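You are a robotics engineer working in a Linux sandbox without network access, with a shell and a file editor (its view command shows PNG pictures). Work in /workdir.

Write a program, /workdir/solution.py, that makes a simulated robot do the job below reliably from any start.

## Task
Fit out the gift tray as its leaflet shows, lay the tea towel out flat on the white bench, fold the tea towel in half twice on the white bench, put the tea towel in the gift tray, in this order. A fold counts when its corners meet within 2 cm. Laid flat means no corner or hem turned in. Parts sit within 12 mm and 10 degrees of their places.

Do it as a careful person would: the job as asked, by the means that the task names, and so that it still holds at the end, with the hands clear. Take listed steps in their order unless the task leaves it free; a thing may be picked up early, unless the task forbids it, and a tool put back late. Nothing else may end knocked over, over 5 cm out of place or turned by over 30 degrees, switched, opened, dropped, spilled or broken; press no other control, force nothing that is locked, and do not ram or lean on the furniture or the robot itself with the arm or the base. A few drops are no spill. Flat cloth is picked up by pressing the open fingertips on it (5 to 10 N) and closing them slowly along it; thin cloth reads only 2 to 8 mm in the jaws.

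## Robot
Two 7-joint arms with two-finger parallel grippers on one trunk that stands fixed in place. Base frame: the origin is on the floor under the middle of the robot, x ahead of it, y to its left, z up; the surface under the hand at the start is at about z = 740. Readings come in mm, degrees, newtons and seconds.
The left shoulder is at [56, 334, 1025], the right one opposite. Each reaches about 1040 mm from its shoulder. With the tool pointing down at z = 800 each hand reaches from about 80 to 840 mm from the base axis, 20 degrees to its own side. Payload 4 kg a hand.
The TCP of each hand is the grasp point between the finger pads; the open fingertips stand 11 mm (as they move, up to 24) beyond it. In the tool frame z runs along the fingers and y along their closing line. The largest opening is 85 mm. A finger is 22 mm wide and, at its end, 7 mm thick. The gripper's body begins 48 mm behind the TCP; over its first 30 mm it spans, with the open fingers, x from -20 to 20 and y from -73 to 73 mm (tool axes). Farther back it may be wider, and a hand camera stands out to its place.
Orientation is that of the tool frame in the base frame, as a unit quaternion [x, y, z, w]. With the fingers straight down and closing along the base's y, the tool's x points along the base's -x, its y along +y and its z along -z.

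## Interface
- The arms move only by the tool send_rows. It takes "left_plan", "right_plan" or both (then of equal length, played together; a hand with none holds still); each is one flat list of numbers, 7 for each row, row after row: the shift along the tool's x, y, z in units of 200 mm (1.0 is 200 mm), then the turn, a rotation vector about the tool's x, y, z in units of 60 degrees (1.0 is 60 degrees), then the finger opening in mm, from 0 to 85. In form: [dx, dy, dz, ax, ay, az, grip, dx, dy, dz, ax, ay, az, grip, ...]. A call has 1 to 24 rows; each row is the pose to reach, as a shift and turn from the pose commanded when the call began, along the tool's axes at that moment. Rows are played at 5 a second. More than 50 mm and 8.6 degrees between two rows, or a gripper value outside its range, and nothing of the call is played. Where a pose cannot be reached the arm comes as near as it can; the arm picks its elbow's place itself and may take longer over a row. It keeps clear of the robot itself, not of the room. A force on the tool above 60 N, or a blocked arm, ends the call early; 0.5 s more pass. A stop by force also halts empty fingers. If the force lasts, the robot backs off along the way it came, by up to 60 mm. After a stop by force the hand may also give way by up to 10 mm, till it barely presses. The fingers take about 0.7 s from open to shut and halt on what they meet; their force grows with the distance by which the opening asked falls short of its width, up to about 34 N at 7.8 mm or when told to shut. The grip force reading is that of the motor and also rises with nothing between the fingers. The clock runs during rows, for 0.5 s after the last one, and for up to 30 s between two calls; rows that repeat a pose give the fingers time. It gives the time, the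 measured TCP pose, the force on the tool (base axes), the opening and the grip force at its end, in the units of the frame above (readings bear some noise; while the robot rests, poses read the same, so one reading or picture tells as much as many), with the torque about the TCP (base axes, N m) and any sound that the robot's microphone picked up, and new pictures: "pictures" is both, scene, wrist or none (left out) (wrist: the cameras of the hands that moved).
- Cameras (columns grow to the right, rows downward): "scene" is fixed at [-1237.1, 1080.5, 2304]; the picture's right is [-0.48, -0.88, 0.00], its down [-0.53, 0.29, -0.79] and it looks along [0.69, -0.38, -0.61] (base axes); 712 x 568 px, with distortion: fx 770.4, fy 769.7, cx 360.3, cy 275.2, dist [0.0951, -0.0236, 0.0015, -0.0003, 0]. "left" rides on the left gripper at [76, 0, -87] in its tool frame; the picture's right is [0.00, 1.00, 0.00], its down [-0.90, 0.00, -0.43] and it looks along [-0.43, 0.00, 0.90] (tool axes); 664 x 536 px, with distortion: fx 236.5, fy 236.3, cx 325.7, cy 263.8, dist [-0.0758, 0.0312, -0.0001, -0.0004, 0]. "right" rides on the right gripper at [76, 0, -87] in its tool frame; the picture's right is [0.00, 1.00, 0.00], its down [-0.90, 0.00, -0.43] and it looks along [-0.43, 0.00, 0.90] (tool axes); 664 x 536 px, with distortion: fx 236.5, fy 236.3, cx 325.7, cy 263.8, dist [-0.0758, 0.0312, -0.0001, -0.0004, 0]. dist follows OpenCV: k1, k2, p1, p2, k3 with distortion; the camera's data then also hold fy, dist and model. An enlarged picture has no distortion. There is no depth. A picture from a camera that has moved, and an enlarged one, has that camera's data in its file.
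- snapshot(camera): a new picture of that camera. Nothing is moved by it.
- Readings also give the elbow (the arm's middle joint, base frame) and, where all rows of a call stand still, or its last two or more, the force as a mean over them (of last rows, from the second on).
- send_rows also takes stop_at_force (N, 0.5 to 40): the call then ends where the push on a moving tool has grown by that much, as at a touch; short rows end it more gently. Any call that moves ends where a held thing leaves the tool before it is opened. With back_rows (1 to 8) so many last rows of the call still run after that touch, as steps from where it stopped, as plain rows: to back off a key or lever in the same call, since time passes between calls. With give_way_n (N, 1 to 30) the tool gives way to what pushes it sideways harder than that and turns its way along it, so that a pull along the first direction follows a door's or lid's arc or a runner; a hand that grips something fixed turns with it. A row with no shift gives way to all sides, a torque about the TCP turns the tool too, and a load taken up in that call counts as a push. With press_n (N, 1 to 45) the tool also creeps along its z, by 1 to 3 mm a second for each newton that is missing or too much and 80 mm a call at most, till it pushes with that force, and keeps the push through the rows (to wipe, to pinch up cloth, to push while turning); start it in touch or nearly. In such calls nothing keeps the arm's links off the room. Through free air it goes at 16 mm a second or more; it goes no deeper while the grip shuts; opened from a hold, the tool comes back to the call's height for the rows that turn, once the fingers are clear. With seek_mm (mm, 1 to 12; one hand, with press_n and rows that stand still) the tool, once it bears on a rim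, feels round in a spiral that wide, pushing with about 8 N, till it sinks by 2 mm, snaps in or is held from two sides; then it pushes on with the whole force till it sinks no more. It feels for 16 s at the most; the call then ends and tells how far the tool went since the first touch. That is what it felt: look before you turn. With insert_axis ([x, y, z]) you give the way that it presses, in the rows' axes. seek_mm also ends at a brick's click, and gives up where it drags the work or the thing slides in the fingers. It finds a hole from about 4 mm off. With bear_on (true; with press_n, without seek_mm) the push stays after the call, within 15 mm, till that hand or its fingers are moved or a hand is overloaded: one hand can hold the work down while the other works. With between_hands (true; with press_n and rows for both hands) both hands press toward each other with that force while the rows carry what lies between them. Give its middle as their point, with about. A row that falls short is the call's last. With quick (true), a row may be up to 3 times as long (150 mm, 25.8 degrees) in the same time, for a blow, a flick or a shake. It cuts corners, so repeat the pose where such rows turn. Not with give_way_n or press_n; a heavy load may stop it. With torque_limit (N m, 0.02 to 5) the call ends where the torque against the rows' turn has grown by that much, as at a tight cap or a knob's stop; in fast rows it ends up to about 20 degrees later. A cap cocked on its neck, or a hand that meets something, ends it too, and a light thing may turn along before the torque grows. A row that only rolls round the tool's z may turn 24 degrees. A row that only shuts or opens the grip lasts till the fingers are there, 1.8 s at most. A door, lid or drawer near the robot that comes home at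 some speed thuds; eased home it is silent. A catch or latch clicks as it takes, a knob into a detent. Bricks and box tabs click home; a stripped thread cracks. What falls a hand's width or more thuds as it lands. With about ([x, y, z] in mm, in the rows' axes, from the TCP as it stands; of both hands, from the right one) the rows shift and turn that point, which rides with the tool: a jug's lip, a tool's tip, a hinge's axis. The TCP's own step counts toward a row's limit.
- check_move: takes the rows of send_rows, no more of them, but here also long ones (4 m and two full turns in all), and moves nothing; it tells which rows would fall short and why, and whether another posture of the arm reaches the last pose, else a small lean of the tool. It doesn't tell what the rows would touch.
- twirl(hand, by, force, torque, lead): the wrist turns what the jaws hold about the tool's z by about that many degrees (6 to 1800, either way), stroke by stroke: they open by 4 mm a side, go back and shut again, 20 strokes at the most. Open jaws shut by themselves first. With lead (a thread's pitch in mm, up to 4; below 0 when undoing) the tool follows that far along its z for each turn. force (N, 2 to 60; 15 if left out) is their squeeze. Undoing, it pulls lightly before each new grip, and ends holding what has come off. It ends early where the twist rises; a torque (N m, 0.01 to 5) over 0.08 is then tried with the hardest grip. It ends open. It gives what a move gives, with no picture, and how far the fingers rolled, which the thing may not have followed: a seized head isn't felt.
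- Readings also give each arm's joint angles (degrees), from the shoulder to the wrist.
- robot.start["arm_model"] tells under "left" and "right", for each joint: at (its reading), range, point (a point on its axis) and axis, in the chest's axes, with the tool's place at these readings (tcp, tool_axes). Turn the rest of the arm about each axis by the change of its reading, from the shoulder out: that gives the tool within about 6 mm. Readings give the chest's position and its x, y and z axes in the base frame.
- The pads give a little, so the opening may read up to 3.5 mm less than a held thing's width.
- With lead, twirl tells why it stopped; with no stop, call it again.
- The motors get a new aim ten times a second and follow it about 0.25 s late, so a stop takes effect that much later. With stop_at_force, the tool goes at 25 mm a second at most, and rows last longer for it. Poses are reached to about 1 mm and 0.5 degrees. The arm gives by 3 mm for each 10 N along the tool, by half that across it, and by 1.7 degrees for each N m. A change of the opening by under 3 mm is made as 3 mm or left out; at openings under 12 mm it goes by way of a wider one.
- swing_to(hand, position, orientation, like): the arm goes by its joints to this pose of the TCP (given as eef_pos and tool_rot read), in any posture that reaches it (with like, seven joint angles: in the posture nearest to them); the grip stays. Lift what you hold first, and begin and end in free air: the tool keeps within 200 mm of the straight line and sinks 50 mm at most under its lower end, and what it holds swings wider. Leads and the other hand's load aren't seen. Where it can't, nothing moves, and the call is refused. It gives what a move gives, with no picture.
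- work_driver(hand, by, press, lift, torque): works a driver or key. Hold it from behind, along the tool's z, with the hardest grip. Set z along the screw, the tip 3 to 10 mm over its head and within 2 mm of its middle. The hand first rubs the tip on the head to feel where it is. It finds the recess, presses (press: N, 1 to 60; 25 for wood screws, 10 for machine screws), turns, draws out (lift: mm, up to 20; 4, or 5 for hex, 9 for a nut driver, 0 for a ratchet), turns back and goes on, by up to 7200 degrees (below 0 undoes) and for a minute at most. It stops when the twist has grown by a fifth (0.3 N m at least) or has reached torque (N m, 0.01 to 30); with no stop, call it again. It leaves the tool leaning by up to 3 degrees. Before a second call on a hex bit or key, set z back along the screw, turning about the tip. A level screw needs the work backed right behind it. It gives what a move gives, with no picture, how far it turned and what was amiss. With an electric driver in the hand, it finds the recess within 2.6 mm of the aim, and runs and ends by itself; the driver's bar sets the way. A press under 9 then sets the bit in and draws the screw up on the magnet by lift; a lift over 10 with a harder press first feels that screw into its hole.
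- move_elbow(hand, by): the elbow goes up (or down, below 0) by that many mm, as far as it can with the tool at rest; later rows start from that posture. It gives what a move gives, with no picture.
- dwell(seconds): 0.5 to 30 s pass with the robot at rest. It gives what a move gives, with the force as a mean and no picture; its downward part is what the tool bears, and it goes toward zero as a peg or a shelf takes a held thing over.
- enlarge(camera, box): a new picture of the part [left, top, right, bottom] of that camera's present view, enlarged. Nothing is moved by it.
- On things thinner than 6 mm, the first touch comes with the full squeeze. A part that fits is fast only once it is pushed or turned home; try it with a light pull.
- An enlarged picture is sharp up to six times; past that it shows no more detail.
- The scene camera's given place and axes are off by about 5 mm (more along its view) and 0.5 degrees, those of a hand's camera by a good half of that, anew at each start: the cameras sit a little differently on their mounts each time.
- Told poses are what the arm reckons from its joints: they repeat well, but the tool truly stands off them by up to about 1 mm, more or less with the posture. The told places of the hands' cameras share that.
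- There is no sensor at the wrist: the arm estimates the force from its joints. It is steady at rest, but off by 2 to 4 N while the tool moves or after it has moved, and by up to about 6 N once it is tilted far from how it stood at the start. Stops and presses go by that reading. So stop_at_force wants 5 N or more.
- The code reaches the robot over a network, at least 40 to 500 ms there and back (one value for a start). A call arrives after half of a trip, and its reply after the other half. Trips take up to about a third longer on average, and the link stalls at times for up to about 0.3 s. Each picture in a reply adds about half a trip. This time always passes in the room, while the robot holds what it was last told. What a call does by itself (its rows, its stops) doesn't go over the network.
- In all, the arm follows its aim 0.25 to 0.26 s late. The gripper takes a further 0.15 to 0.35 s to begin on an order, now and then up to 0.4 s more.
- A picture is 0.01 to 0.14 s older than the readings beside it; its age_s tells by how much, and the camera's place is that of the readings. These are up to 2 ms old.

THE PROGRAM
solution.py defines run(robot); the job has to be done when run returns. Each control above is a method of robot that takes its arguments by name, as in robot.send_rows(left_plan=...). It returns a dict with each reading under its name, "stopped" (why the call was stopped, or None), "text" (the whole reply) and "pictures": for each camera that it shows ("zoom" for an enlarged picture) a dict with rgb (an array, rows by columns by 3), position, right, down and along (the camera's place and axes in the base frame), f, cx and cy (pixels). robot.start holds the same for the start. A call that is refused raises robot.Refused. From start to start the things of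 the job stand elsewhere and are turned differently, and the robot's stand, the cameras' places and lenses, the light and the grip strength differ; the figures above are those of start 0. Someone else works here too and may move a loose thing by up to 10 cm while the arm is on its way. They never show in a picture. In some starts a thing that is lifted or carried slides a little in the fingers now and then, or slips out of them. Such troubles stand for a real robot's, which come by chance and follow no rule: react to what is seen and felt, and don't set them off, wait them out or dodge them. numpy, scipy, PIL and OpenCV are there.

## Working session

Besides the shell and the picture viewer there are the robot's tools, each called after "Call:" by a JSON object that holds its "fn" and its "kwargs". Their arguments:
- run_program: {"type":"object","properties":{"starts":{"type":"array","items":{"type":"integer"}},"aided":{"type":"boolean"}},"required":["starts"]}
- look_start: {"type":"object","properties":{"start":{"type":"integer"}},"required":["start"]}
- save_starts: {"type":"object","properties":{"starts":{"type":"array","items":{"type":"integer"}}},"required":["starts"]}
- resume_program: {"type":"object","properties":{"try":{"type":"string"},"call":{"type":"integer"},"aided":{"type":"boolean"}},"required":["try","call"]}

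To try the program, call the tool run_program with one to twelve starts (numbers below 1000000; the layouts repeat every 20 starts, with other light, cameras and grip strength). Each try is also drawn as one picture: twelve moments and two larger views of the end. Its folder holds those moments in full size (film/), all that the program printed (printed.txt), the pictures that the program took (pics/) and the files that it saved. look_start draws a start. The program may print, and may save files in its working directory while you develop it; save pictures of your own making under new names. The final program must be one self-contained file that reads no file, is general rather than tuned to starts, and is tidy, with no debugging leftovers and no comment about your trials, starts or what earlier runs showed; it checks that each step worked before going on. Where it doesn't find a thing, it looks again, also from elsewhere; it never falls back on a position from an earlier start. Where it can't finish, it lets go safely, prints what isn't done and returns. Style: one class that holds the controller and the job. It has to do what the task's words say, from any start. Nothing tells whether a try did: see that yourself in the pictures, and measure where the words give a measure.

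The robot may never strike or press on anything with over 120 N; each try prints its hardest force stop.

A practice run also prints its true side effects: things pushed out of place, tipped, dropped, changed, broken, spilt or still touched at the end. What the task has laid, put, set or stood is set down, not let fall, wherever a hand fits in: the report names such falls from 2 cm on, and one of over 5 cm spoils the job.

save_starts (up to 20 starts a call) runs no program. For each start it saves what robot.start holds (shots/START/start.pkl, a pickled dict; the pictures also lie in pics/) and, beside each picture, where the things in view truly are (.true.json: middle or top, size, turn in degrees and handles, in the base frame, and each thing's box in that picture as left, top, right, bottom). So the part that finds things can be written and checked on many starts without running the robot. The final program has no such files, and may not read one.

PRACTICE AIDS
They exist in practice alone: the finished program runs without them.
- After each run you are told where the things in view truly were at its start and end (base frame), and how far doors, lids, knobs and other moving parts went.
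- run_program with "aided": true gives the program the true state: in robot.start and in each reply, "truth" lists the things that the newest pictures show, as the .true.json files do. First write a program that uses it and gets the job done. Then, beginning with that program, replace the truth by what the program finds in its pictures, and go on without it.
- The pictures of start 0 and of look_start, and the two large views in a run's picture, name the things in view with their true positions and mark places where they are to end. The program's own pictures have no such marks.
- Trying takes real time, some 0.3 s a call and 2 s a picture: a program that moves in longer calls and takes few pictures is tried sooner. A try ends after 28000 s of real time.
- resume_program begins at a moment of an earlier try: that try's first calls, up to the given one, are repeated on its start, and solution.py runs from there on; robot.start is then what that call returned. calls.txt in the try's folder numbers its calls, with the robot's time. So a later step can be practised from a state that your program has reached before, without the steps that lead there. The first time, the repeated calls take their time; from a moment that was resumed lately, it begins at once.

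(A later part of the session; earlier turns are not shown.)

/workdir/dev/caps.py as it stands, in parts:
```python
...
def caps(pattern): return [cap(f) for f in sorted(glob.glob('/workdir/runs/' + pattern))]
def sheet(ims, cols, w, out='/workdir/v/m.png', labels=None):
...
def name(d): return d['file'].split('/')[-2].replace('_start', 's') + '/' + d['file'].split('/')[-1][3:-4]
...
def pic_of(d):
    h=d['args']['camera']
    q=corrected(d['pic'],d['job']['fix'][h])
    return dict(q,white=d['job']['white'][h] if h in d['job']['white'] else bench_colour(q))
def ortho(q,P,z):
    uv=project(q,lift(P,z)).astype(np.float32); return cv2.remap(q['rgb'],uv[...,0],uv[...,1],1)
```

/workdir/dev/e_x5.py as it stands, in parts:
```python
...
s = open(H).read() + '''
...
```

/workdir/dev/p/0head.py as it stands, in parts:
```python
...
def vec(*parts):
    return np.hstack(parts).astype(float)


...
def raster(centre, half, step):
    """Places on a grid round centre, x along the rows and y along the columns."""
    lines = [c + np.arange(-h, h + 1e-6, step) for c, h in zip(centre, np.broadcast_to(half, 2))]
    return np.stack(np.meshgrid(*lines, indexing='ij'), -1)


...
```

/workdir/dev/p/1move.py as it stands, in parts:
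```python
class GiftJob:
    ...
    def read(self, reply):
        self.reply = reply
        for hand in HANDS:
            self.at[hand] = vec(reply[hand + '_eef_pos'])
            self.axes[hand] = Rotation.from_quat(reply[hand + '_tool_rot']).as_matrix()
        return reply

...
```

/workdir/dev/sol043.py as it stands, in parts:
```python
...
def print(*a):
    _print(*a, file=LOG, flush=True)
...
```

```bash
cd /workdir; cat > dev/t55.py <<'EOF'
import re,glob,sys
for f in sorted(sum([glob.glob('runs/%s_start*/log.txt'%r) for r in sys.argv[1:]],[])):
    out=[]; act=''
    for l in open(f):
        if 'LAY' in l: act+='A' if 'LAY 1' in l else 'T'
        elif 'MEND' in l: act+='M'+('f' if int(re.search(r'x(-?\d+)',l)[1])>150 else 'n')+l.split()[-1]
        elif 'STROKE smooth' in l: act+='S'+('f' if int(re.search(r'l\[(-?\d+)',l)[1])>150 else 'n')
        elif ' grab ' in l: act+='g'
        elif '!!' in l: act+='!'
        elif l.startswith('FLAT'): out.append('=FLAT\n   '); act=''
        elif l.startswith(('FOLD1','FOLD2','STOWED','RELAID')) and out: out.pop(); act=''
        m=re.search(r"lookl \S+ a\S+ \[(.*?)\] (?:n\[(\S+)\])?",l)
        if m: out.append('%s(%s%s)'%(act,'/'.join(re.findall(r"/(\d+)",m[1])),';'+str(max(eval('['+m[2]+']'))) if m[2] else '')); act=''
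    print(f[5:16],' '.join(out))
EOF
python3 dev/t55.py 053; python3 dev/t55.py 052; grep -n leaflet runs/053_start9[56]/log.txt; cd dev; python3 -c "
from caps import *
for d in caps('053_start95/cap*look*')[1:12]: print(d['call'], d['job']['foot']*(100,1), d['job']['edge'], d['job']['side'], d['truth'].get('gift set leaflet'))
" | cut -c1-330
```

```text
053_start80 () gg!() gggT(10/45;95) A(15/5;23) T(5/59;17) A(29/5;10) Mf0(41/5;12) Mf2(21/6;5) Sf(9/4;0) Mf9(16/3;7) T(3/31;10) Mn7(12/19;7) A(5/8;8) Sn(5/2;2) gggT(1/71;57) A(14/4;16) T(11/43;16) A(2/11;7) Sn(2/3;2) =FLAT
   
053_start81 () ggT(1/12;118) A(124/5;17) T(30/164) ggT(3/76;97) A(1/7;7) Sn(2/2;1) =FLAT
    (198) !(198) gggT(7/175) A(19/6;58) T(5/52;9) A(14/7;31) T(22/103;29) A(31/101;13)
053_start82 () ggT(2/34;73) A(25/1;23) T(5/23;16) Mn8!(5/23;16) Mn8!(5/23;16) Mn8!(5/23;16) A(5/1;2) =FLAT
    (9/7;4) !(225/238) ggT(35/30;82) g!() ggT(38/58;77) ggT(5/19;96) A(1/1;4) =FLAT
    (6/4;5)
053_start83 () ggT(31/92;50) ggT(3/46;92) A(1/2;16) Sn(2/0;2) =FLAT
    (151/60) (180) !(181) gggggT(1/59;69) A(13/10;5) Mf13(4/8;4) Sn(4/0;2) =FLAT
   
053_start85 () gggT(6/29;119) A(10/1;14) Sf(2/1;-1) ggT(258) ggT(1/85;83) A(12/4;20) T(10/18;14) Mn16(5/89;11) A(8/8;11) Sn(12/2;2) Mf2(27/2;8) T(10/38;17) Mn7(10/218) A(10/2;14) Sf(8/1;12) Mf2(9/5;10) ggT(2/41;71)
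053_start86 () ggT(1/22;83) A(71/1;18) T(25/23;7) T(16/91;34) A(13/7;10) Mf13(13/7;8) Mf13(29/5;7) Mf15(97/3;11) T(12/41;27) ggT(30/83;83) gggT(0/82;79) A(43/5;14) Mf4(18/19;4) A(36/9;-1) Mf1(41/4;8) Mf3(43/4;5) Mf7(43/10;16)
053_start89 () ggT(2/17;94) A(2/5;10) Sn(2/0;3) =FLAT
    (49/64;8) !(276) ggT(1/149) A(22/8;16) Sf(1/5;-4) =FLAT
    ggggT(5/61;64)
053_start90 (300) gggT(3/137;123) A(32/4;14) Mf1(32/6;10) Mf1(67/7;10) T(28/46;31) A(86/35;14) gggT(2/71;137) A(19/2;5) Sf(1/5;2) =FLAT
    gggT(9/38;85) A(22/5;28) T(12/83;22) A(70/32;11)
053_start92 () gggggT(17/56;115) A(70/1;-1) T(7/28;8) Mn10(8/142;10) A(5/4;14) Sf(0/4;-1) gggT(3/40;77) A(7/7;-2) Mn7(2/8;20) Mn8(4/7;5) Sn(4/5;-1) =FLAT
   
053_start95 () ggT(0) A(2) A(1) A(2) A(5) A(2) ggT(23) A(66) gggT(300/242) ggT(5/20;180) A(2) A(1) A(4) A(7)
053_start96 (281) !(283) ggT(1/40;77) A(7/5;13) Sf(1/4;1) =FLAT
    !(280) ggT(244/193) gggT(159/269) ggT(101/14;217)
053_start97 () ggT(1/22;84) A(8/5;5) Sf(0/5;1) ggT(4/34;65) A(8/4;16) Sf(0/4;2) =FLAT
    (174) !(176) gggT(6/182) A(1/10;8) Sn(1/1;7) =FLAT
    !(230/239)
052_start60 () ggT(0/58;63) A(20/3;8) Sf(11/4;2) Sf(11/4;1) T(14/16;4) A(20/2;5) Sf(13/4;0) Sf(13/5;1) T(10/16;4) Sn(10/8;2) =FLAT
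    (204/221) (200/217) (197) !(196) gggT(9/95;76) A(32/2;3) T(13/124;8) A(22/10;14) Sf(2/10;7) Sn(2/2;1) =FLAT
    () gggT(46/64;101)
052_start61 () ggT(5) A(10/6;1) Sf(2/6;1) Sn(1/4;1) =FLAT
    (214/214) (215/214) () gggT(16/181) A(26/3;11) T(245/40) gggT(16/14;69) T(85/76;75) ggT(16/37;73) A(16/8;10) Sf(16/8;1) Sf(16/7;-1) T(74/23;12)
052_start63 (326) g!() gggT(3/217) A(11/6;10) Sf(2/6;2) Sn(1/7;1) A(1/7;8) =FLAT
    (25/29;8) () ggg!(258) ggT(2/52;55) A(6/4;10) Sf(3/5;8) =FLAT
    (32/40;4) (153) !(153)
052_start64 () ggT(0) A(6/2;19) Sf(1/2;8) =FLAT
    (215/218) (217/220) () g!() g!() g!() ggT(2/88;95) A(17/8;21) Sf(1/7;7) Sn(1/6;4) =FLAT
    (214/218) (212/221) () g!()
052_start66 () ggT(57/55;77) ggT(18/61;101) A(38/5;2) T(15/52;32) A(18/4;16) Sf(8/4;12) Sf(10/4;11) T(15/38;7) A(16/4;5) Sf(16/4;2) Sf(13/5;4) gggT(9/25;121) A(10/1;10) =FLAT
    (217/215) (215/215) () ggT(11/53;110) A(11/3;19) Sf(7/4;16) Sf(5/4;7) =FLAT
   
runs/053_start95/log.txt:2:      [leaflet [695 398 873] y-100 t0]
runs/053_start96/log.txt:27:      [leaflet [692 355 873] y-99 t0]
145 [ 18.  271.8] 280.8093520045704 154.26436152653378 {'name': 'gift set leaflet', 'centre': [695.0, 398.0, 873.0], 'size': [420.0, 193.0, 265.0], 'yaw': -100.0, 'tilt': 0, 'foot_top_z': [740.0, 1005.0]}
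160 [ 17.  271.7] 280.8093520045704 154.26436152653378 {'name': 'gift set leaflet', 'centre': [695.0, 398.0, 873.0], 'size': [420.0, 193.0, 265.0], 'yaw': -100.0, 'tilt': 0, 'foot_top_z': [740.0, 1005.0]}
177 [ 17.  273.7] 280.8093520045704 154.26436152653378 {'name': 'gift set leaflet', 'centre': [695.0, 398.0, 873.0], 'size': [420.0, 193.0, 265.0], 'yaw': -100.0, 'tilt': 0, 'foot_top_z': [740.0, 1005.0]}
194 [ 17.  273.7] 280.8093520045704 154.26436152653378 {'name': 'gift set leaflet', 'centre': [695.0, 398.0, 873.0], 'size': [420.0, 193.0, 265.0], 'yaw': -100.0, 'tilt': 0, 'foot_top_z': [740.0, 1005.0]}
211 [ 17.  273.7] 280.8093520045704 154.26436152653378 {'name': 'gift set leaflet', 'centre': [695.0, 398.0, 873.0], 'size': [420.0, 193.0, 265.0], 'yaw': -100.0, 'tilt': 0, 'foot_top_z': [740.0, 1005.0]}
228 [ 17.  273.7] 280.8093520045704 154.26436152653378 {'name': 'gift set leaflet', 'centre': [695.0, 398.0, 873.0], 'size': [420.0, 193.0, 265.0], 'yaw': -100.0, 'tilt': 0, 'foot_top_z': [740.0, 1005.0]}
245 [ 17.  273.7] 280.8093520045704 154.26436152653378 {'name': 'gift set leaflet', 'centre': [695.0, 398.0, 873.0], 'size': [420.0, 193.0, 265.0], 'yaw': -100.0, 'tilt': 0, 'foot_top_z': [740.0, 1005.0]}
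285 [ 17.  273.7] 280.8093520045704 154.26436152653378 {'name': 'gift set leaflet', 'centre': [695.0, 398.0, 873.0], 'size': [420.0, 193.0, 265.0], 'yaw': -100.0, 'tilt': 0, 'foot_top_z': [740.0, 1005.0]}
311 [ 17.  271.7] 280.8093520045704 154.26436152653378 {'name': 'gift set leaflet', 'centre': [695.0, 398.0, 873.0], 'size': [420.0, 193.0, 265.0], 'yaw': -100.0, 'tilt': 0, 'foot_top_z': [740.0, 1005.0]}
328 [ 17.  271.7] 280.8093520045704 154.26436152653378 {'name': 'gift set leaflet', 'centre': [695.0, 398.0, 873.0], 'size': [420.0, 193.0, 265.0], 'yaw': -100.0, 'tilt': 0, 'foot_top_z': [740.0, 1005.0]}
393 [ 17.  271.7] 280.8093520045704 154.26436152653378 {'name': 'gift set leaflet', 'centre': [695.0, 398.0, 873.0], 'size': [420.0, 193.0, 265.0], 'yaw': -100.0, 'tilt': 0, 'foot_top_z': [740.0, 1005.0]}Traceback (most recent call last):
  File "/workdir/dev/t55.py", line 7, in <module>
    elif 'STROKE smooth' in l: act+='S'+('f' if int(re.search(r'l\[(-?\d+)',l)[1])>150 else 'n')
                                                    ~~~~~~~~~~~~~~~~~~~~~~~~~~^^^
TypeError: 'NoneType' object is not subscriptable
```

```bash
cd /workdir; cat > dev/t56.py <<'EOF'
import sys,re
from caps import *
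# pictures before and after each away-lay
ims=[];lab=[]
lo,hi=int(sys.argv[2]),int(sys.argv[3])
for f in sorted(glob.glob('/workdir/runs/%s_start*/log.txt'%sys.argv[1])):
    L=open(f).read().split('\n'); last=None; away=False; pin=''
    D=None
    for l in L:
        if 'LAY' in l: away='LAY 1' in l
        if ' pinch ' in l: pin+=l
        m=re.match(r"#(\d+) t\d+ lookl \S+ a\S+ \[(.*?)\]",l)
        if not m: continue
        fl=[int(v) for v in re.findall(r"/(\d+)",m[2])]
        if away and len(fl)==2 and lo<=fl[0]<hi:
            D=D or {d['call']:d for d in caps(f.split('/')[-2]+'/cap*look*')}
            for k,call in enumerate((last,int(m[1]))):
                d=D[call]; q=pic_of(d); j=d['job']; P=raster((j["edge"]+185,j["side"]+250),(195,255),1.25); im=ortho(q,P,743).copy()
                px=lambda p: tuple(int(v) for v in np.round((p-P[0,0])/1.25)[::-1])
                for c in d['truth']['tea towel']['own_corners']: cv2.circle(im,px(vec(c[:2])),4,(0,120,255),1)
                if not k:
                    for x,y in re.findall(r'\[(-?\d+),(-?\d+)\]',pin): cv2.circle(im,px(vec(int(x)+j['edge'],int(y)+j['side'])),4,(255,0,0),-1)
                ims.append(im[::-1,::-1]); lab.append(f.split('/')[-2][4:]+' #%d '%call+(' '.join(re.findall(r'>(\S+)',pin)) if not k else str(fl)))
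        last=int(m[1]); away=False; pin=''
print(len(ims)); sheet(ims[:24],4,408,labels=lab)
EOF
cd dev; python3 t56.py 053 21 200
```

```text
26
```

View /workdir/v/m.png

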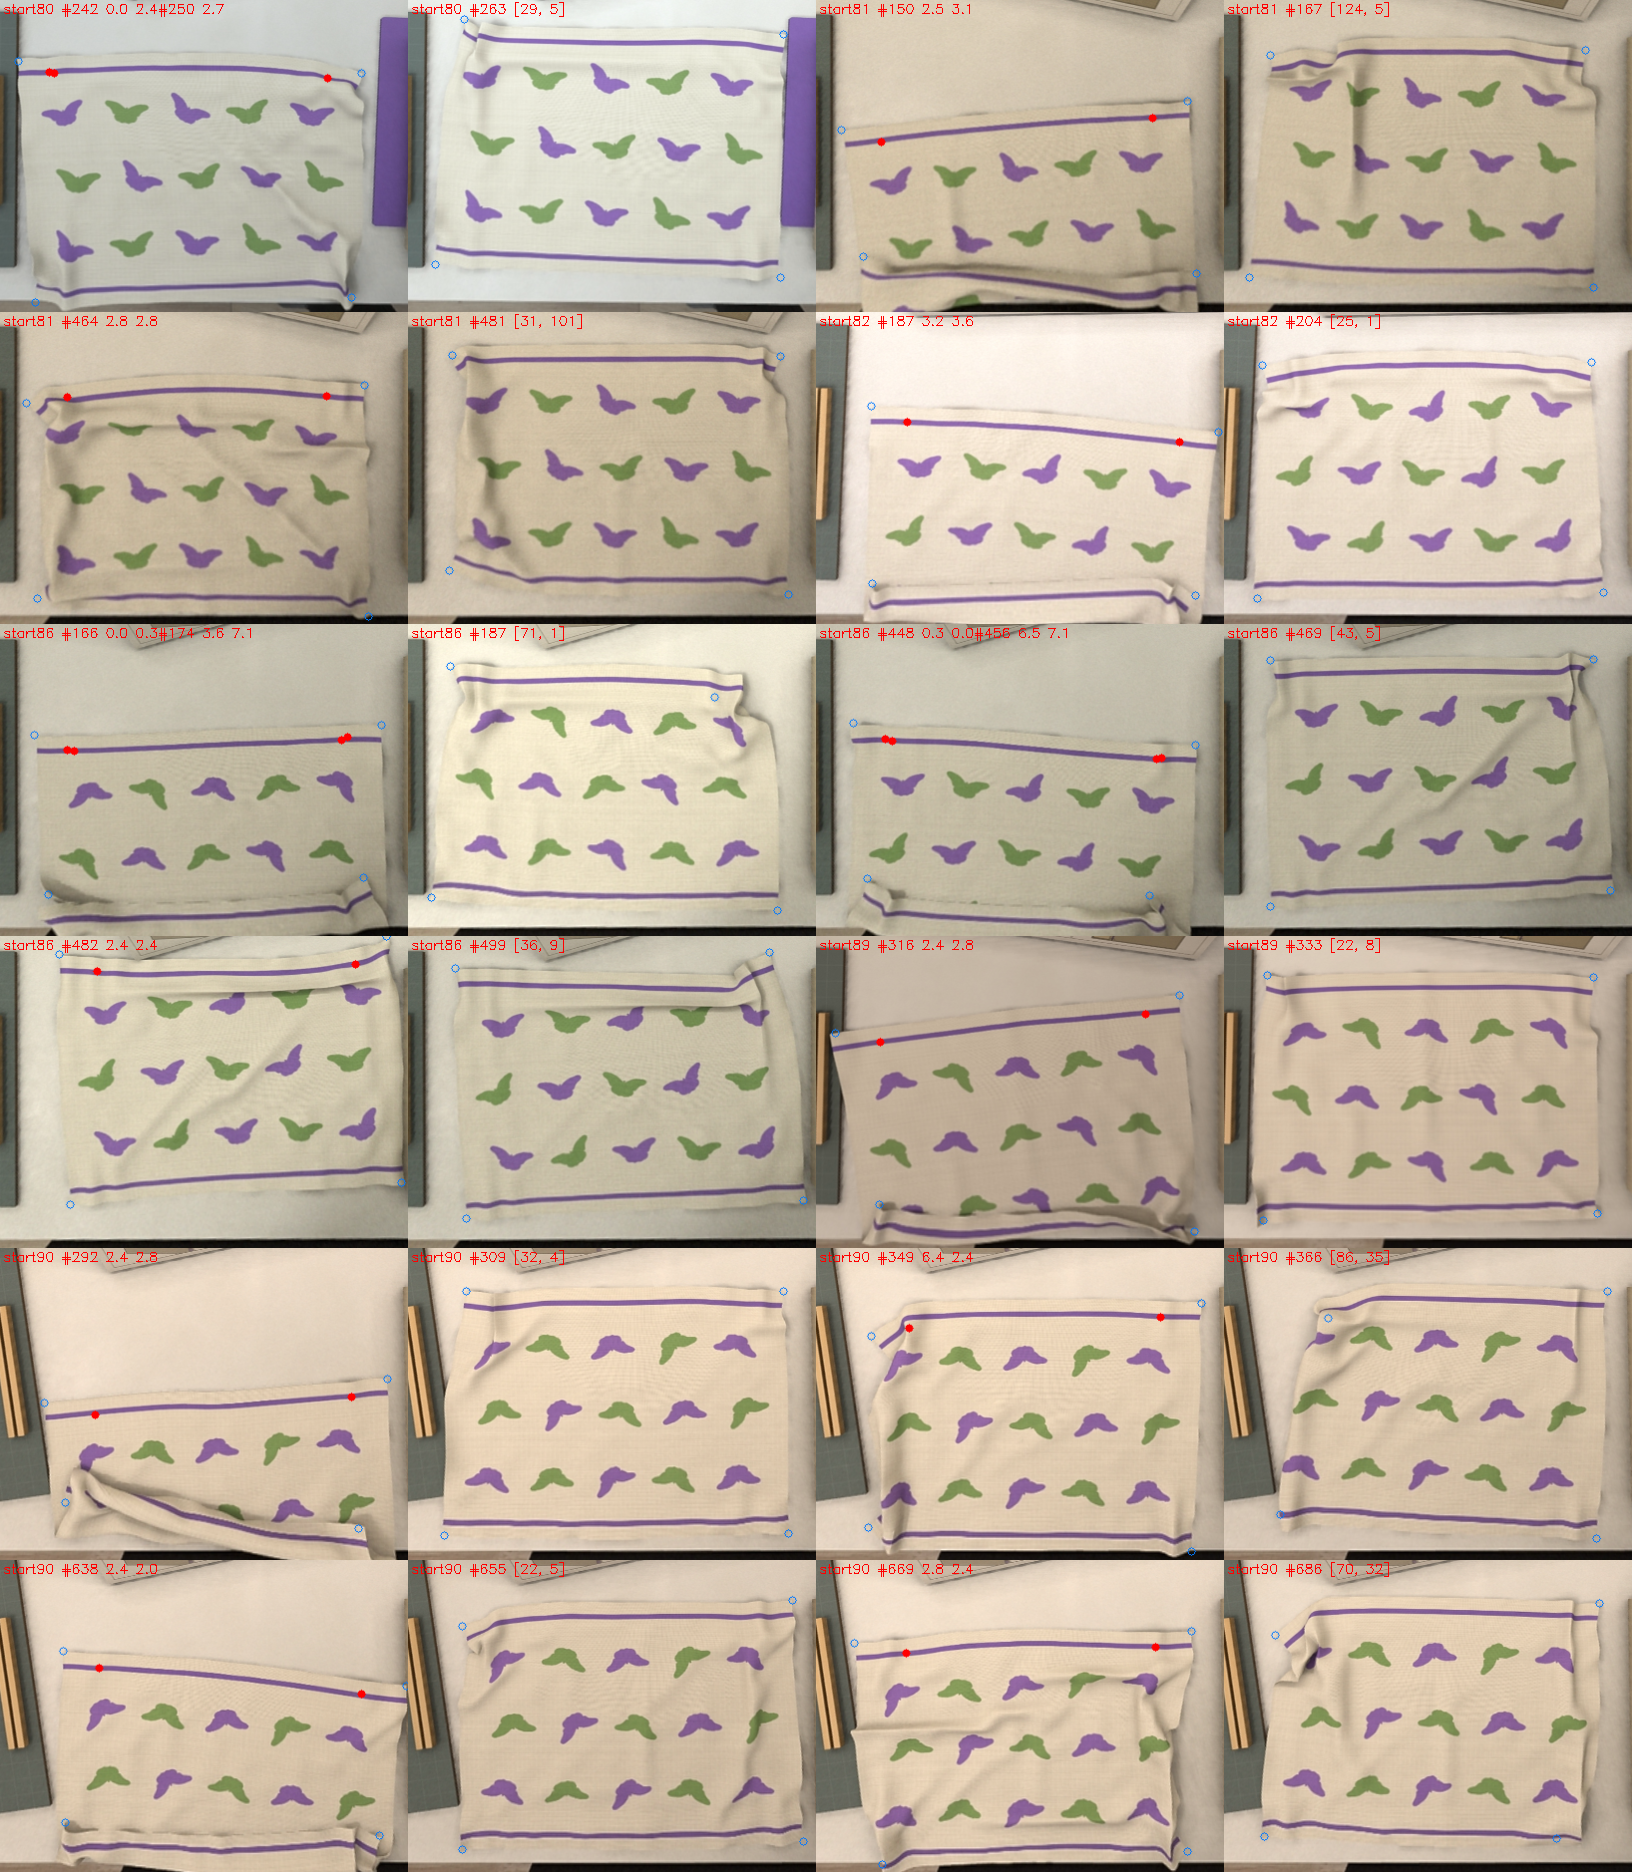

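```bash
cd /workdir; sed -n '/^END/,$p' runs/053_start96/log.txt | cut -c1-175 | head -24; echo; grep -h -B3 -A3 'lost on the way' runs/053_start89/log.txt | cut -c1-170; echo;  grep -B8 'out of reach' runs/053_start82/log.txt | head -12| cut -c1-170; for s in 80 81 82 83 85 86 89 90 92 95 96 97; do echo == $s; sed -n '/^END/,$p' runs/053_start$s/log.txt | grep -E 'short|refused|swing|tray |gripped' | cut -c1-130 | head -8; done
```

```text
END bench t208 232 104 486.0
#98 t210 lookl [200,388] a-12 ['147/281']  m2 | 0.23 [[262,290,1],[189,167,1],[381,173,96],[326,322,1]] [143,185,71,214,192,206]
      [leaflet [692 355 873] y-99 t0]
#102   pinch l [361,434] y292 l0 z-2 w0.0>0.0
   #105 stopped: in row 1 (left hand): the held thing left the tool
#107   pinch l [362,435] y291 l0 z-3 w0.0>0.0
#107 t236 !! the tea towel wasn't pinched up
#110 t243 lookl [164,213] a-10 ['145/283']  m3 | 0.25 [[262,290,1],[189,167,1],[396,183,79],[325,331,1]] [143,181,75,221,188,213]
#114   pinch l [306,297] y102 l0 z-0 w4.8>3.9
#124 t285  low l z1450 err [-1,-6,1] [37,-23,-421]
#127   grab L412 w2.0
#136 t316  low r z1524 err [-1,6,1] [-28,-8,-494]
#139   grab L479 w1.7
      stretch 468 -> 493
#150 t347 lookr [253,532] a-4 ['422/6']  m8 | 0.55 [[292,374,2],[40,28,1],[213,185,3],[61,545,68]] [428,396,294,233,204,521]
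#154   pinch r [53,66] y318 l0 z-2 w2.8>2.8
#160   pinch l [252,349] y146 l0 z-1 w3.1>3.1
      LAY -1
      stretch 341 -> 350
#172 t411 lookl [231,429] a-1 ['428/1', '388/40'] n[74,77] m10 | 0.79 [[41,462,3],[41,67,2],[224,29,3],[242,465,1]] [395,436,201,186,470,445]
#176   pinch l [224,422] y176 l0 z-1 w8.1>2.5 r [211,73] y176 l0 z-2 w2.5>2.5
      LAY 1
      stretch 343 -> 352
#190 t458 lookl [313,432] a-1 ['421/7', '423/5'] n[13,-5] m15 | 0.99 [[15,454,1],[7,22,1],[323,17,1],[321,448,1]] [432,431,306,316,534,529]

#234 t561 lookl [217,161] a-7 ['213/215']  m3 | 0.26 [[312,255,1],[313,258,3],[311,267,5],[309,262,7]] [3,5,9,9,12,6]
FOLD2 t561 [3, 5, 9, 9, 12, 6] halves [1,3] [2,5] sides [-3,7] [-2,9] size [217,161] quarter [3,5,158,213]
   #241 stopped: in row 3 (right hand): the held thing left the tool
#242 t579 !! the tea towel was lost on the way
#250 t601 lookl [185,145] a-41 ['152/276']  m2 | 0.15 [[227,145,1],[259,195,1],[269,208,1],[247,257,15]] [59,55,114,16,75,64]
#254   pinch l [220,189] y164 l0 z1 w3.6>3.2
#267 t647  low l z1426 err [-1,-8,0] [-54,-15,-401]

   #199 short left [470. 506. 769.] for [469. 495. 768.] [-46.  47. -37. 106.  44.  41. -19.]
   #199 short right [475. 190. 772.] for [469. 201. 768.] [ 54.  64.   8.  49.  -6.  67. -52.]
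#204 t468 lookl [308,435] a0 ['403/25', '429/1'] n[17,23] m14 | 0.95 [[318,45,1],[314,458,1],[22,464,11],[29,31,1]] [413,433,289,292,513,513]
#208   pinch l [38,421] y184 l6 z-0 w2.9>2.9 r [42,80] y185 l1 z-1 w2.9>2.3
      LAY -1
      stretch 334 -> 335
#218 t509 lookl [308,424] a0 ['423/5', '405/23'] n[4,16] m15 | 0.97 [[310,29,1],[309,456,1],[-3,444,2],[15,28,1]] [427,416,295,312,519,519]
      MEND x18 gap 8
#218 t509 !! the tea towel lies out of reach
#221 t514 lookl [308,424] a0 ['423/5', '405/23'] n[2,16] m15 | 0.97 [[310,29,1],[309,456,1],[-3,444,2],[15,28,1]] [427,416,295,312,519,519]
      MEND x18 gap 8
#221 t514 !! the tea towel lies out of reach
== 80
      [tray [431 -87 755] y-92 t0]
   refused swing_to it found no way there; nothing moved
   #430 short right [ 458.  -78. 1238.] for [ 472.   -1. 1301.] [  -3.   43. -116.   63. -110. -117.  175.]
== 81
   #162 short left [472. 409. 770.] for [472. 399. 768.] [-27.  42. -25. 111.  32.  34. -22.]
   #162 short right [472.  95. 766.] for [469. 107. 770.] [ 66.  56.  33.  78. -28.  50. -28.]
   refused swing_to it found no way there; nothing moved
      swing True l[-96,84,-94,111,-6,50,89]
== 82
   #199 short left [470. 506. 769.] for [469. 495. 768.] [-46.  47. -37. 106.  44.  41. -19.]
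   #199 short right [475. 190. 772.] for [469. 201. 768.] [ 54.  64.   8.  49.  -6.  67. -52.]
   refused swing_to it found no way there; nothing moved
      swing True l[-96,85,-95,111,-4,50,86]
#382 t899 !! the hanging tea towel's lowest corner wasn't gripped
   refused swing_to it found no way there; nothing moved
      swing True r[71,19,45,38,149,-53,-78]
== 83
== 85
== 86
   #182 short left [463. 405. 771.] for [463. 395. 770.] [-25.  37. -18. 123.  40.  15. -24.]
   #182 short right [473. 101. 774.] for [467. 113. 768.] [ 61.  58.  30.  71. -28.  59. -33.]
== 89
   #215 short right [354. 276. 779.] for [355. 280. 791.] [65. 65.  2. 47. -2. 68. 27.]
   #215 short left [356. 465. 786.] for [357. 465. 792.] [-52.  38. -20. 119.  -5.  36. -50.]
== 90
== 92
== 95
   #323 short left [504. 553. 770.] for [504. 542. 768.] [-38.  46. -18.  96.  23.  40.   5.]
   #323 short right [503. 256. 767.] for [497. 267. 770.] [ 66.  72.  29.  38. -16.  66. -51.]
== 96
#309 t744 !! the hanging tea towel's lowest corner wasn't gripped
== 97
   #262 short left [ 414. -184. 1103.] for [ 414. -185. 1123.] [ 55.  55.  -4.   8.   4. 117. -56.]
```

```bash
cd /workdir/dev; python3 -c "
from caps import *
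ims=[];lab=[]
for s in (80,89,97,96,90):
    for d in caps('053_start%d/cap*scoop*'%s)[:2]+caps('053_start%d/cap*stowed*'%s)[:1]:
        ims.append(d['pic']['rgb'][60:460] if 'scoop' in d['file'] else d['pic']['rgb']); lab.append(name(d))
sheet(ims,6,300,labels=lab)"
```

```text
(no output)
```

View /workdir/v/m.png

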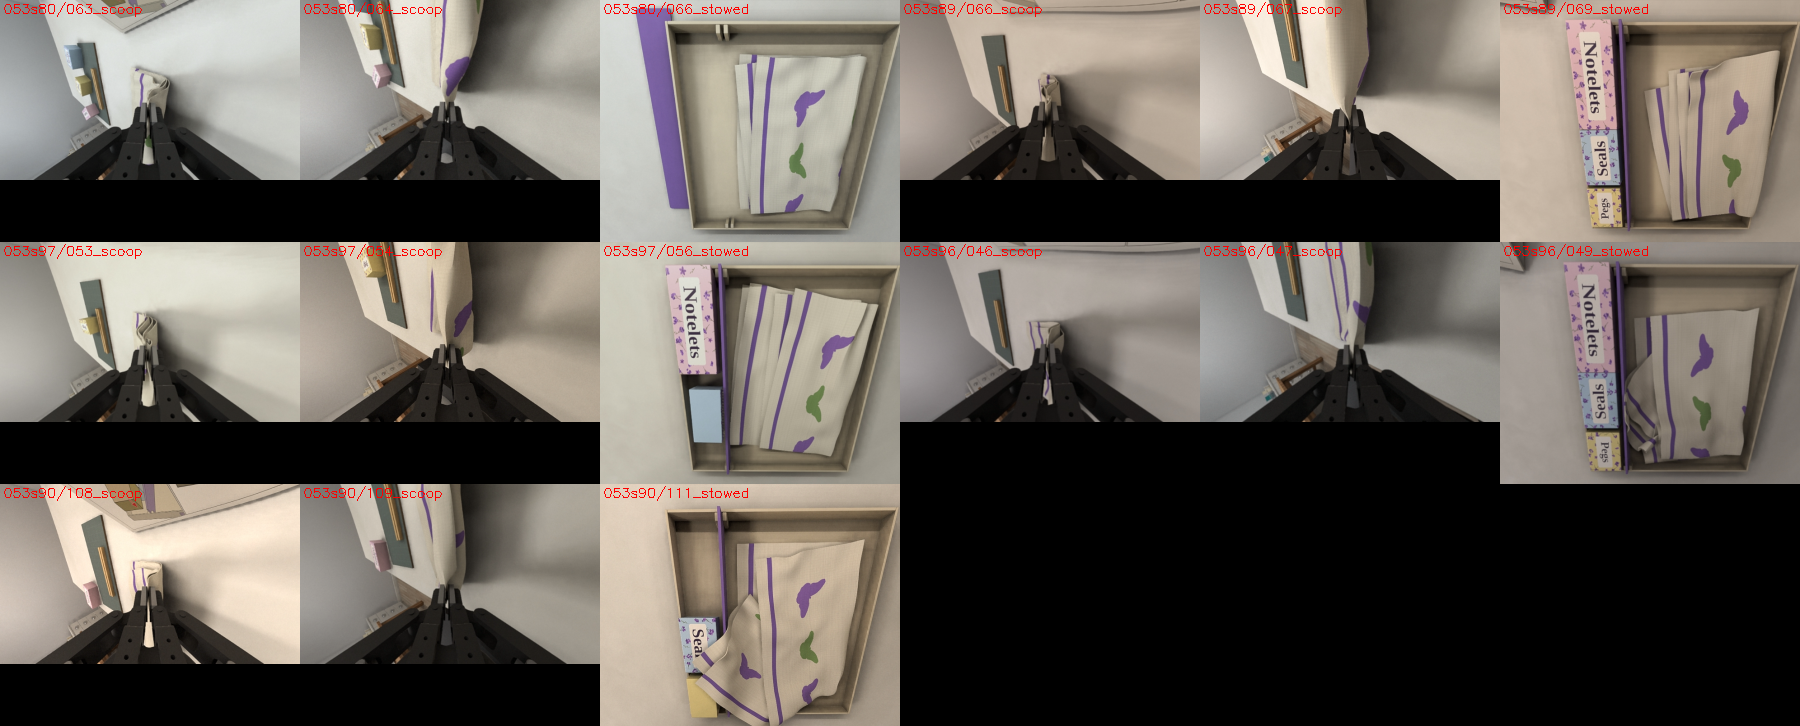

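```bash
cd /workdir/dev; grep -n -i -E 'stow|scoop' e1[5-9].py e2*.py f[1-7].py g[12].py | cut -c1-210 | head -40; for r in 046 047 048 049 050 051 052; do grep -H -E '^(FOLD2|STOW)' ../runs/${r}_start*/log.txt | cut -c9-150; done | head -70
```

```text
f4.py:33:                self.stow(cloth); self.park('right'); self.view_tray(); print('STOWED', pairs(self.tc()), ints(self.tc() + self.spot(0, 0) - vec(self.tray, 744)))
f7.py:47:                self.stow(cloth); self.park('right'); self.view_tray(); print('STOWED', pairs(self.tc()), ints(self.tc() + self.spot(0, 0) - vec(self.tray, 744)))
g2.py:55:                j.stow(cloth); j.park('right'); j.view_tray(); print('STOWED', pairs(j.tc()), ints(j.tc() + j.spot(0, 0) - vec(j.tray, 744)))
049_start14/log.txt:FOLD2
051_start14/log.txt:FOLD2
051_start14/log.txt:STOWED [23, 36, 32, 15, 32, 40] [[97,-88,1],[120,-91,1],[124,-106,1],[92,-118,13]]
051_start6/log.txt:FOLD2
051_start6/log.txt:STOWED [57, 31, 32, 49, 62, 37] [[65,-119,7],[79,-64,1],[121,-91,1],[91,-100,1]]
051_start8/log.txt:FOLD2
051_start8/log.txt:STOWED [17, 29, 40, 35, 50, 24] [[122,-117,1],[111,-104,1],[77,-94,1],[104,-81,1]]
052_start60/log.txt:FOLD2 t1224 [19, 62, 24, 62, 75, 25] halves [-22,59] [-4,14] sides [0,61] [18,16] size [217,163]
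052_start60/log.txt:STOWED t1251 [15, 19, 19, 18, 5, 16] halves [-12,-15] [-3,15] sides [4,-16] [13,14] [[110,65,13],[113,50,17],[109,66,8],[9
052_start61/log.txt:FOLD2 t621 [9, 8, 6, 3, 9, 10] halves [-4,8] [-6,6] sides [4,4] [2,2] size [220,167]
052_start61/log.txt:STOWED t653 [136, 107, 28, 9, 131, 112] halves [-93,6] [-122,23] sides [21,-18] [-8,-1] [[109,49,1],[-13,72,58],[-5,73,62]
052_start63/log.txt:FOLD2 t791 [17, 49, 33, 16, 23, 40] halves [-17,5] [-10,46] sides [-3,-27] [4,14] size [218,173]
052_start63/log.txt:STOWED t816 [31, 33, 22, 9, 31, 35] halves [-17,19] [0,32] sides [-10,-15] [7,-2] [[125,45,1],[108,64,20],[115,62,26],[115
052_start64/log.txt:FOLD2 t484 [8, 5, 9, 6, 13, 6] halves [-4,7] [-2,5] sides [0,7] [2,5] size [217,165]
052_start64/log.txt:STOWED t509 [22, 2, 29, 5, 27, 7] halves [-3,4] [-1,0] sides [-2,4] [0,0] [[113,60,1],[110,64,23],[110,64,28],[111,64,30]]
052_start64/log.txt:FOLD2 t1139 [13, 12, 20, 27, 18, 23] halves [1,12] [-7,-12] sides [-9,7] [-17,-17] size [217,165]
052_start64/log.txt:STOWED t1165 [2, 17, 27, 24, 24, 29] halves [16,-7] [2,-2] sides [7,-19] [-7,-14] [[100,31,20],[102,29,20],[109,43,1],[93,
052_start66/log.txt:FOLD2 t1173 [157, 92, 65, 9, 148, 101] halves [-89,-25] [-157,4] sides [9,-1] [-59,28] size [249,193]
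052_start66/log.txt:STOWED t1207 [198, 184, 20, 7, 191, 191] halves [-167,71] [-178,71] sides [7,-2] [-4,-2] [[-52,108,63],[126,37,10],[119,39
052_start68/log.txt:FOLD2 t1020 [14, 25, 34, 15, 9, 38] halves [-4,25] [-14,1] sides [-2,34] [-12,10] size [220,158]
052_start68/log.txt:STOWED t1049 [33, 20, 11, 12, 25, 25] halves [1,19] [-21,26] sides [10,-4] [-12,3] [[126,32,5],[105,58,6],[117,55,9],[116,
052_start69/log.txt:FOLD2 t923 [20, 13, 1, 11, 13, 20] halves [-7,19] [-8,9] sides [2,11] [1,1] size [222,168]
052_start69/log.txt:STOWED t949 [21, 3, 5, 25, 7, 26] halves [-1,10] [-3,1] sides [5,9] [3,0] [[105,67,30],[106,57,11],[111,66,34],[108,67,35]
052_start69/log.txt:FOLD2 t1444 [14, 13, 19, 14, 17, 21] halves [-5,13] [-9,4] sides [-9,6] [-13,-3] size [220,165]
052_start71/log.txt:FOLD2 t758 [17, 13, 8, 13, 14, 18] halves [-17,-2] [-10,9] sides [0,0] [7,11] size [222,168]
052_start71/log.txt:STOWED t782 [35, 17, 27, 34, 22, 35] halves [-14,-32] [-10,9] sides [19,-18] [23,23] [[97,64,26],[83,32,19],[106,55,8],[11
052_start71/log.txt:FOLD2 t1186 [16, 21, 20, 21, 12, 8] halves [-7,20] [8,-14] sides [-15,13] [0,-21] size [218,165]
052_start71/log.txt:STOWED t1212 [16, 51, 44, 25, 9, 29] halves [-5,50] [2,-15] sides [-3,44] [4,-21] [[104,58,7],[106,43,1],[102,64,14],[107,
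052_start71/log.txt:FOLD2 t1608 [112, 94, 9, 42, 89, 115] halves [-107,-36] [-94,11] sides [5,-8] [18,39] size [254,202]
052_start71/log.txt:STOWED t1633 [190, 181, 4, 14, 178, 194] halves [-164,88] [-152,89] sides [2,-4] [14,-3] [[118,35,1],[-46,123,43],[-32,120
052_start72/log.txt:FOLD2 t952 [5, 28, 41, 7, 12, 35] halves [-3,5] [17,-23] sides [-26,32] [-6,4] size [228,165]
052_start72/log.txt:STOWED t978 [2, 40, 55, 19, 17, 56] halves [2,-1] [27,-18] sides [-32,35] [-7,18] [[117,34,1],[119,33,2],[112,51,4],[85,69
052_start76/log.txt:FOLD2 t823 [16, 12, 5, 16, 13, 16] halves [1,16] [-6,5] sides [2,11] [-5,0] size [219,164]
052_start77/log.txt:FOLD2 t666 [6, 10, 11, 4, 5, 14] halves [-1,10] [2,4] sides [-5,10] [-2,4] size [219,164]
052_start77/log.txt:STOWED t692 [8, 18, 27, 11, 13, 28] halves [-1,9] [7,3] sides [-11,6] [-3,0] [[88,62,25],[95,65,28],[98,65,17],[99,56,1]] 
```

```bash
cd /workdir/dev; for f in sol043.py p043/3towel.py p048/3towel.py p049/3towel.py; do echo "== $f"; awk '/def stow/,/def fetch|^$/' $f | cut -c1-170 | head -24; done; grep -l -i -E 'stow|scoop' *.py; grep -l -E 'STOW' ../runs/*/log.txt | cut -c9-19 | tr '\n' ' '; ls ../runs | cut -c1-3 | uniq -c | tail -22 | tr '\n' ' '
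```

```text
== sol043.py
    def stow(self, cloth):
        """Scoops the folded towel up by its last fold and lays it in the tray's wide bay."""
        middle, size, turn, _ = oblong(cloth)
        folds = {hand: middle + SIDE[hand] * 82 * heading(turn) - size[1] / 2 * heading(turn + 90) for hand in HANDS}

== p043/3towel.py
    def stow(self, cloth):
        """Scoops the folded towel up by its last fold and lays it in the tray's wide bay."""
        middle, size, turn, _ = oblong(cloth)
        folds = {hand: middle + SIDE[hand] * 82 * heading(turn) - size[1] / 2 * heading(turn + 90) for hand in HANDS}

== p048/3towel.py
    def stow(self, cloth):
        """Scoops the folded towel up by its last fold and lays it in the tray's wide bay."""
        middle, size, turn, _ = oblong(cloth)
        folds = {hand: middle + SIDE[hand] * 82 * heading(turn) - size[1] / 2 * heading(turn + 90) for hand in HANDS}

== p049/3towel.py
    def stow(self, cloth):
        """Scoops the folded towel up by its last fold and lays it in the tray's wide bay."""
        middle, size, turn, _ = oblong(cloth)
        folds = {hand: middle + SIDE[hand] * 82 * heading(turn) - size[1] / 2 * heading(turn + 90) for hand in HANDS}

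e_x5.py
f4.py
f7.py
g2.py
g3.py
g4.py
sim.py
sol043.py
t52.py
t54.py
t55.py
051_start14 051_start6/ 051_start8/ 052_start60 052_start61 052_start63 052_start64 052_start66 052_start68 052_start69 052_start71 052_start72 052_start77 053_start80 053_start83 053_start85 053_start89 053_start90 053_start92 053_start96 053_start97       1 031       1 032       1 033       1 034      12 035       6 036       6 037       6 039       6 040       1 041       1 042      12 043       1 044       1 045      12 046      12 047      12 048      12 049       1 050      12 051      12 052      12 053 
```

```bash
cd /workdir/dev; python3 -c "
from caps import *
ims=[];lab=[]
for s in (80,89,97,96,90,83,85,92):
    for d in caps('053_start%d/cap*scoop*'%s)[:1]:
        ims.append(cv2.resize(d['pic']['rgb'][200:420,230:420],None,fx=2,fy=2,interpolation=cv2.INTER_CUBIC)); lab.append(name(d))
for s in (80,89,97,90):
    for d in caps('053_start%d/cap*hang*'%s)[1:2]:
        ims.append(cv2.resize(d['pic']['rgb'][150:450,180:520],None,fx=1.1,fy=1.1,interpolation=cv2.INTER_CUBIC)); lab.append(name(d))
sheet(ims,4,380,labels=lab)"
```

```text
(no output)
```

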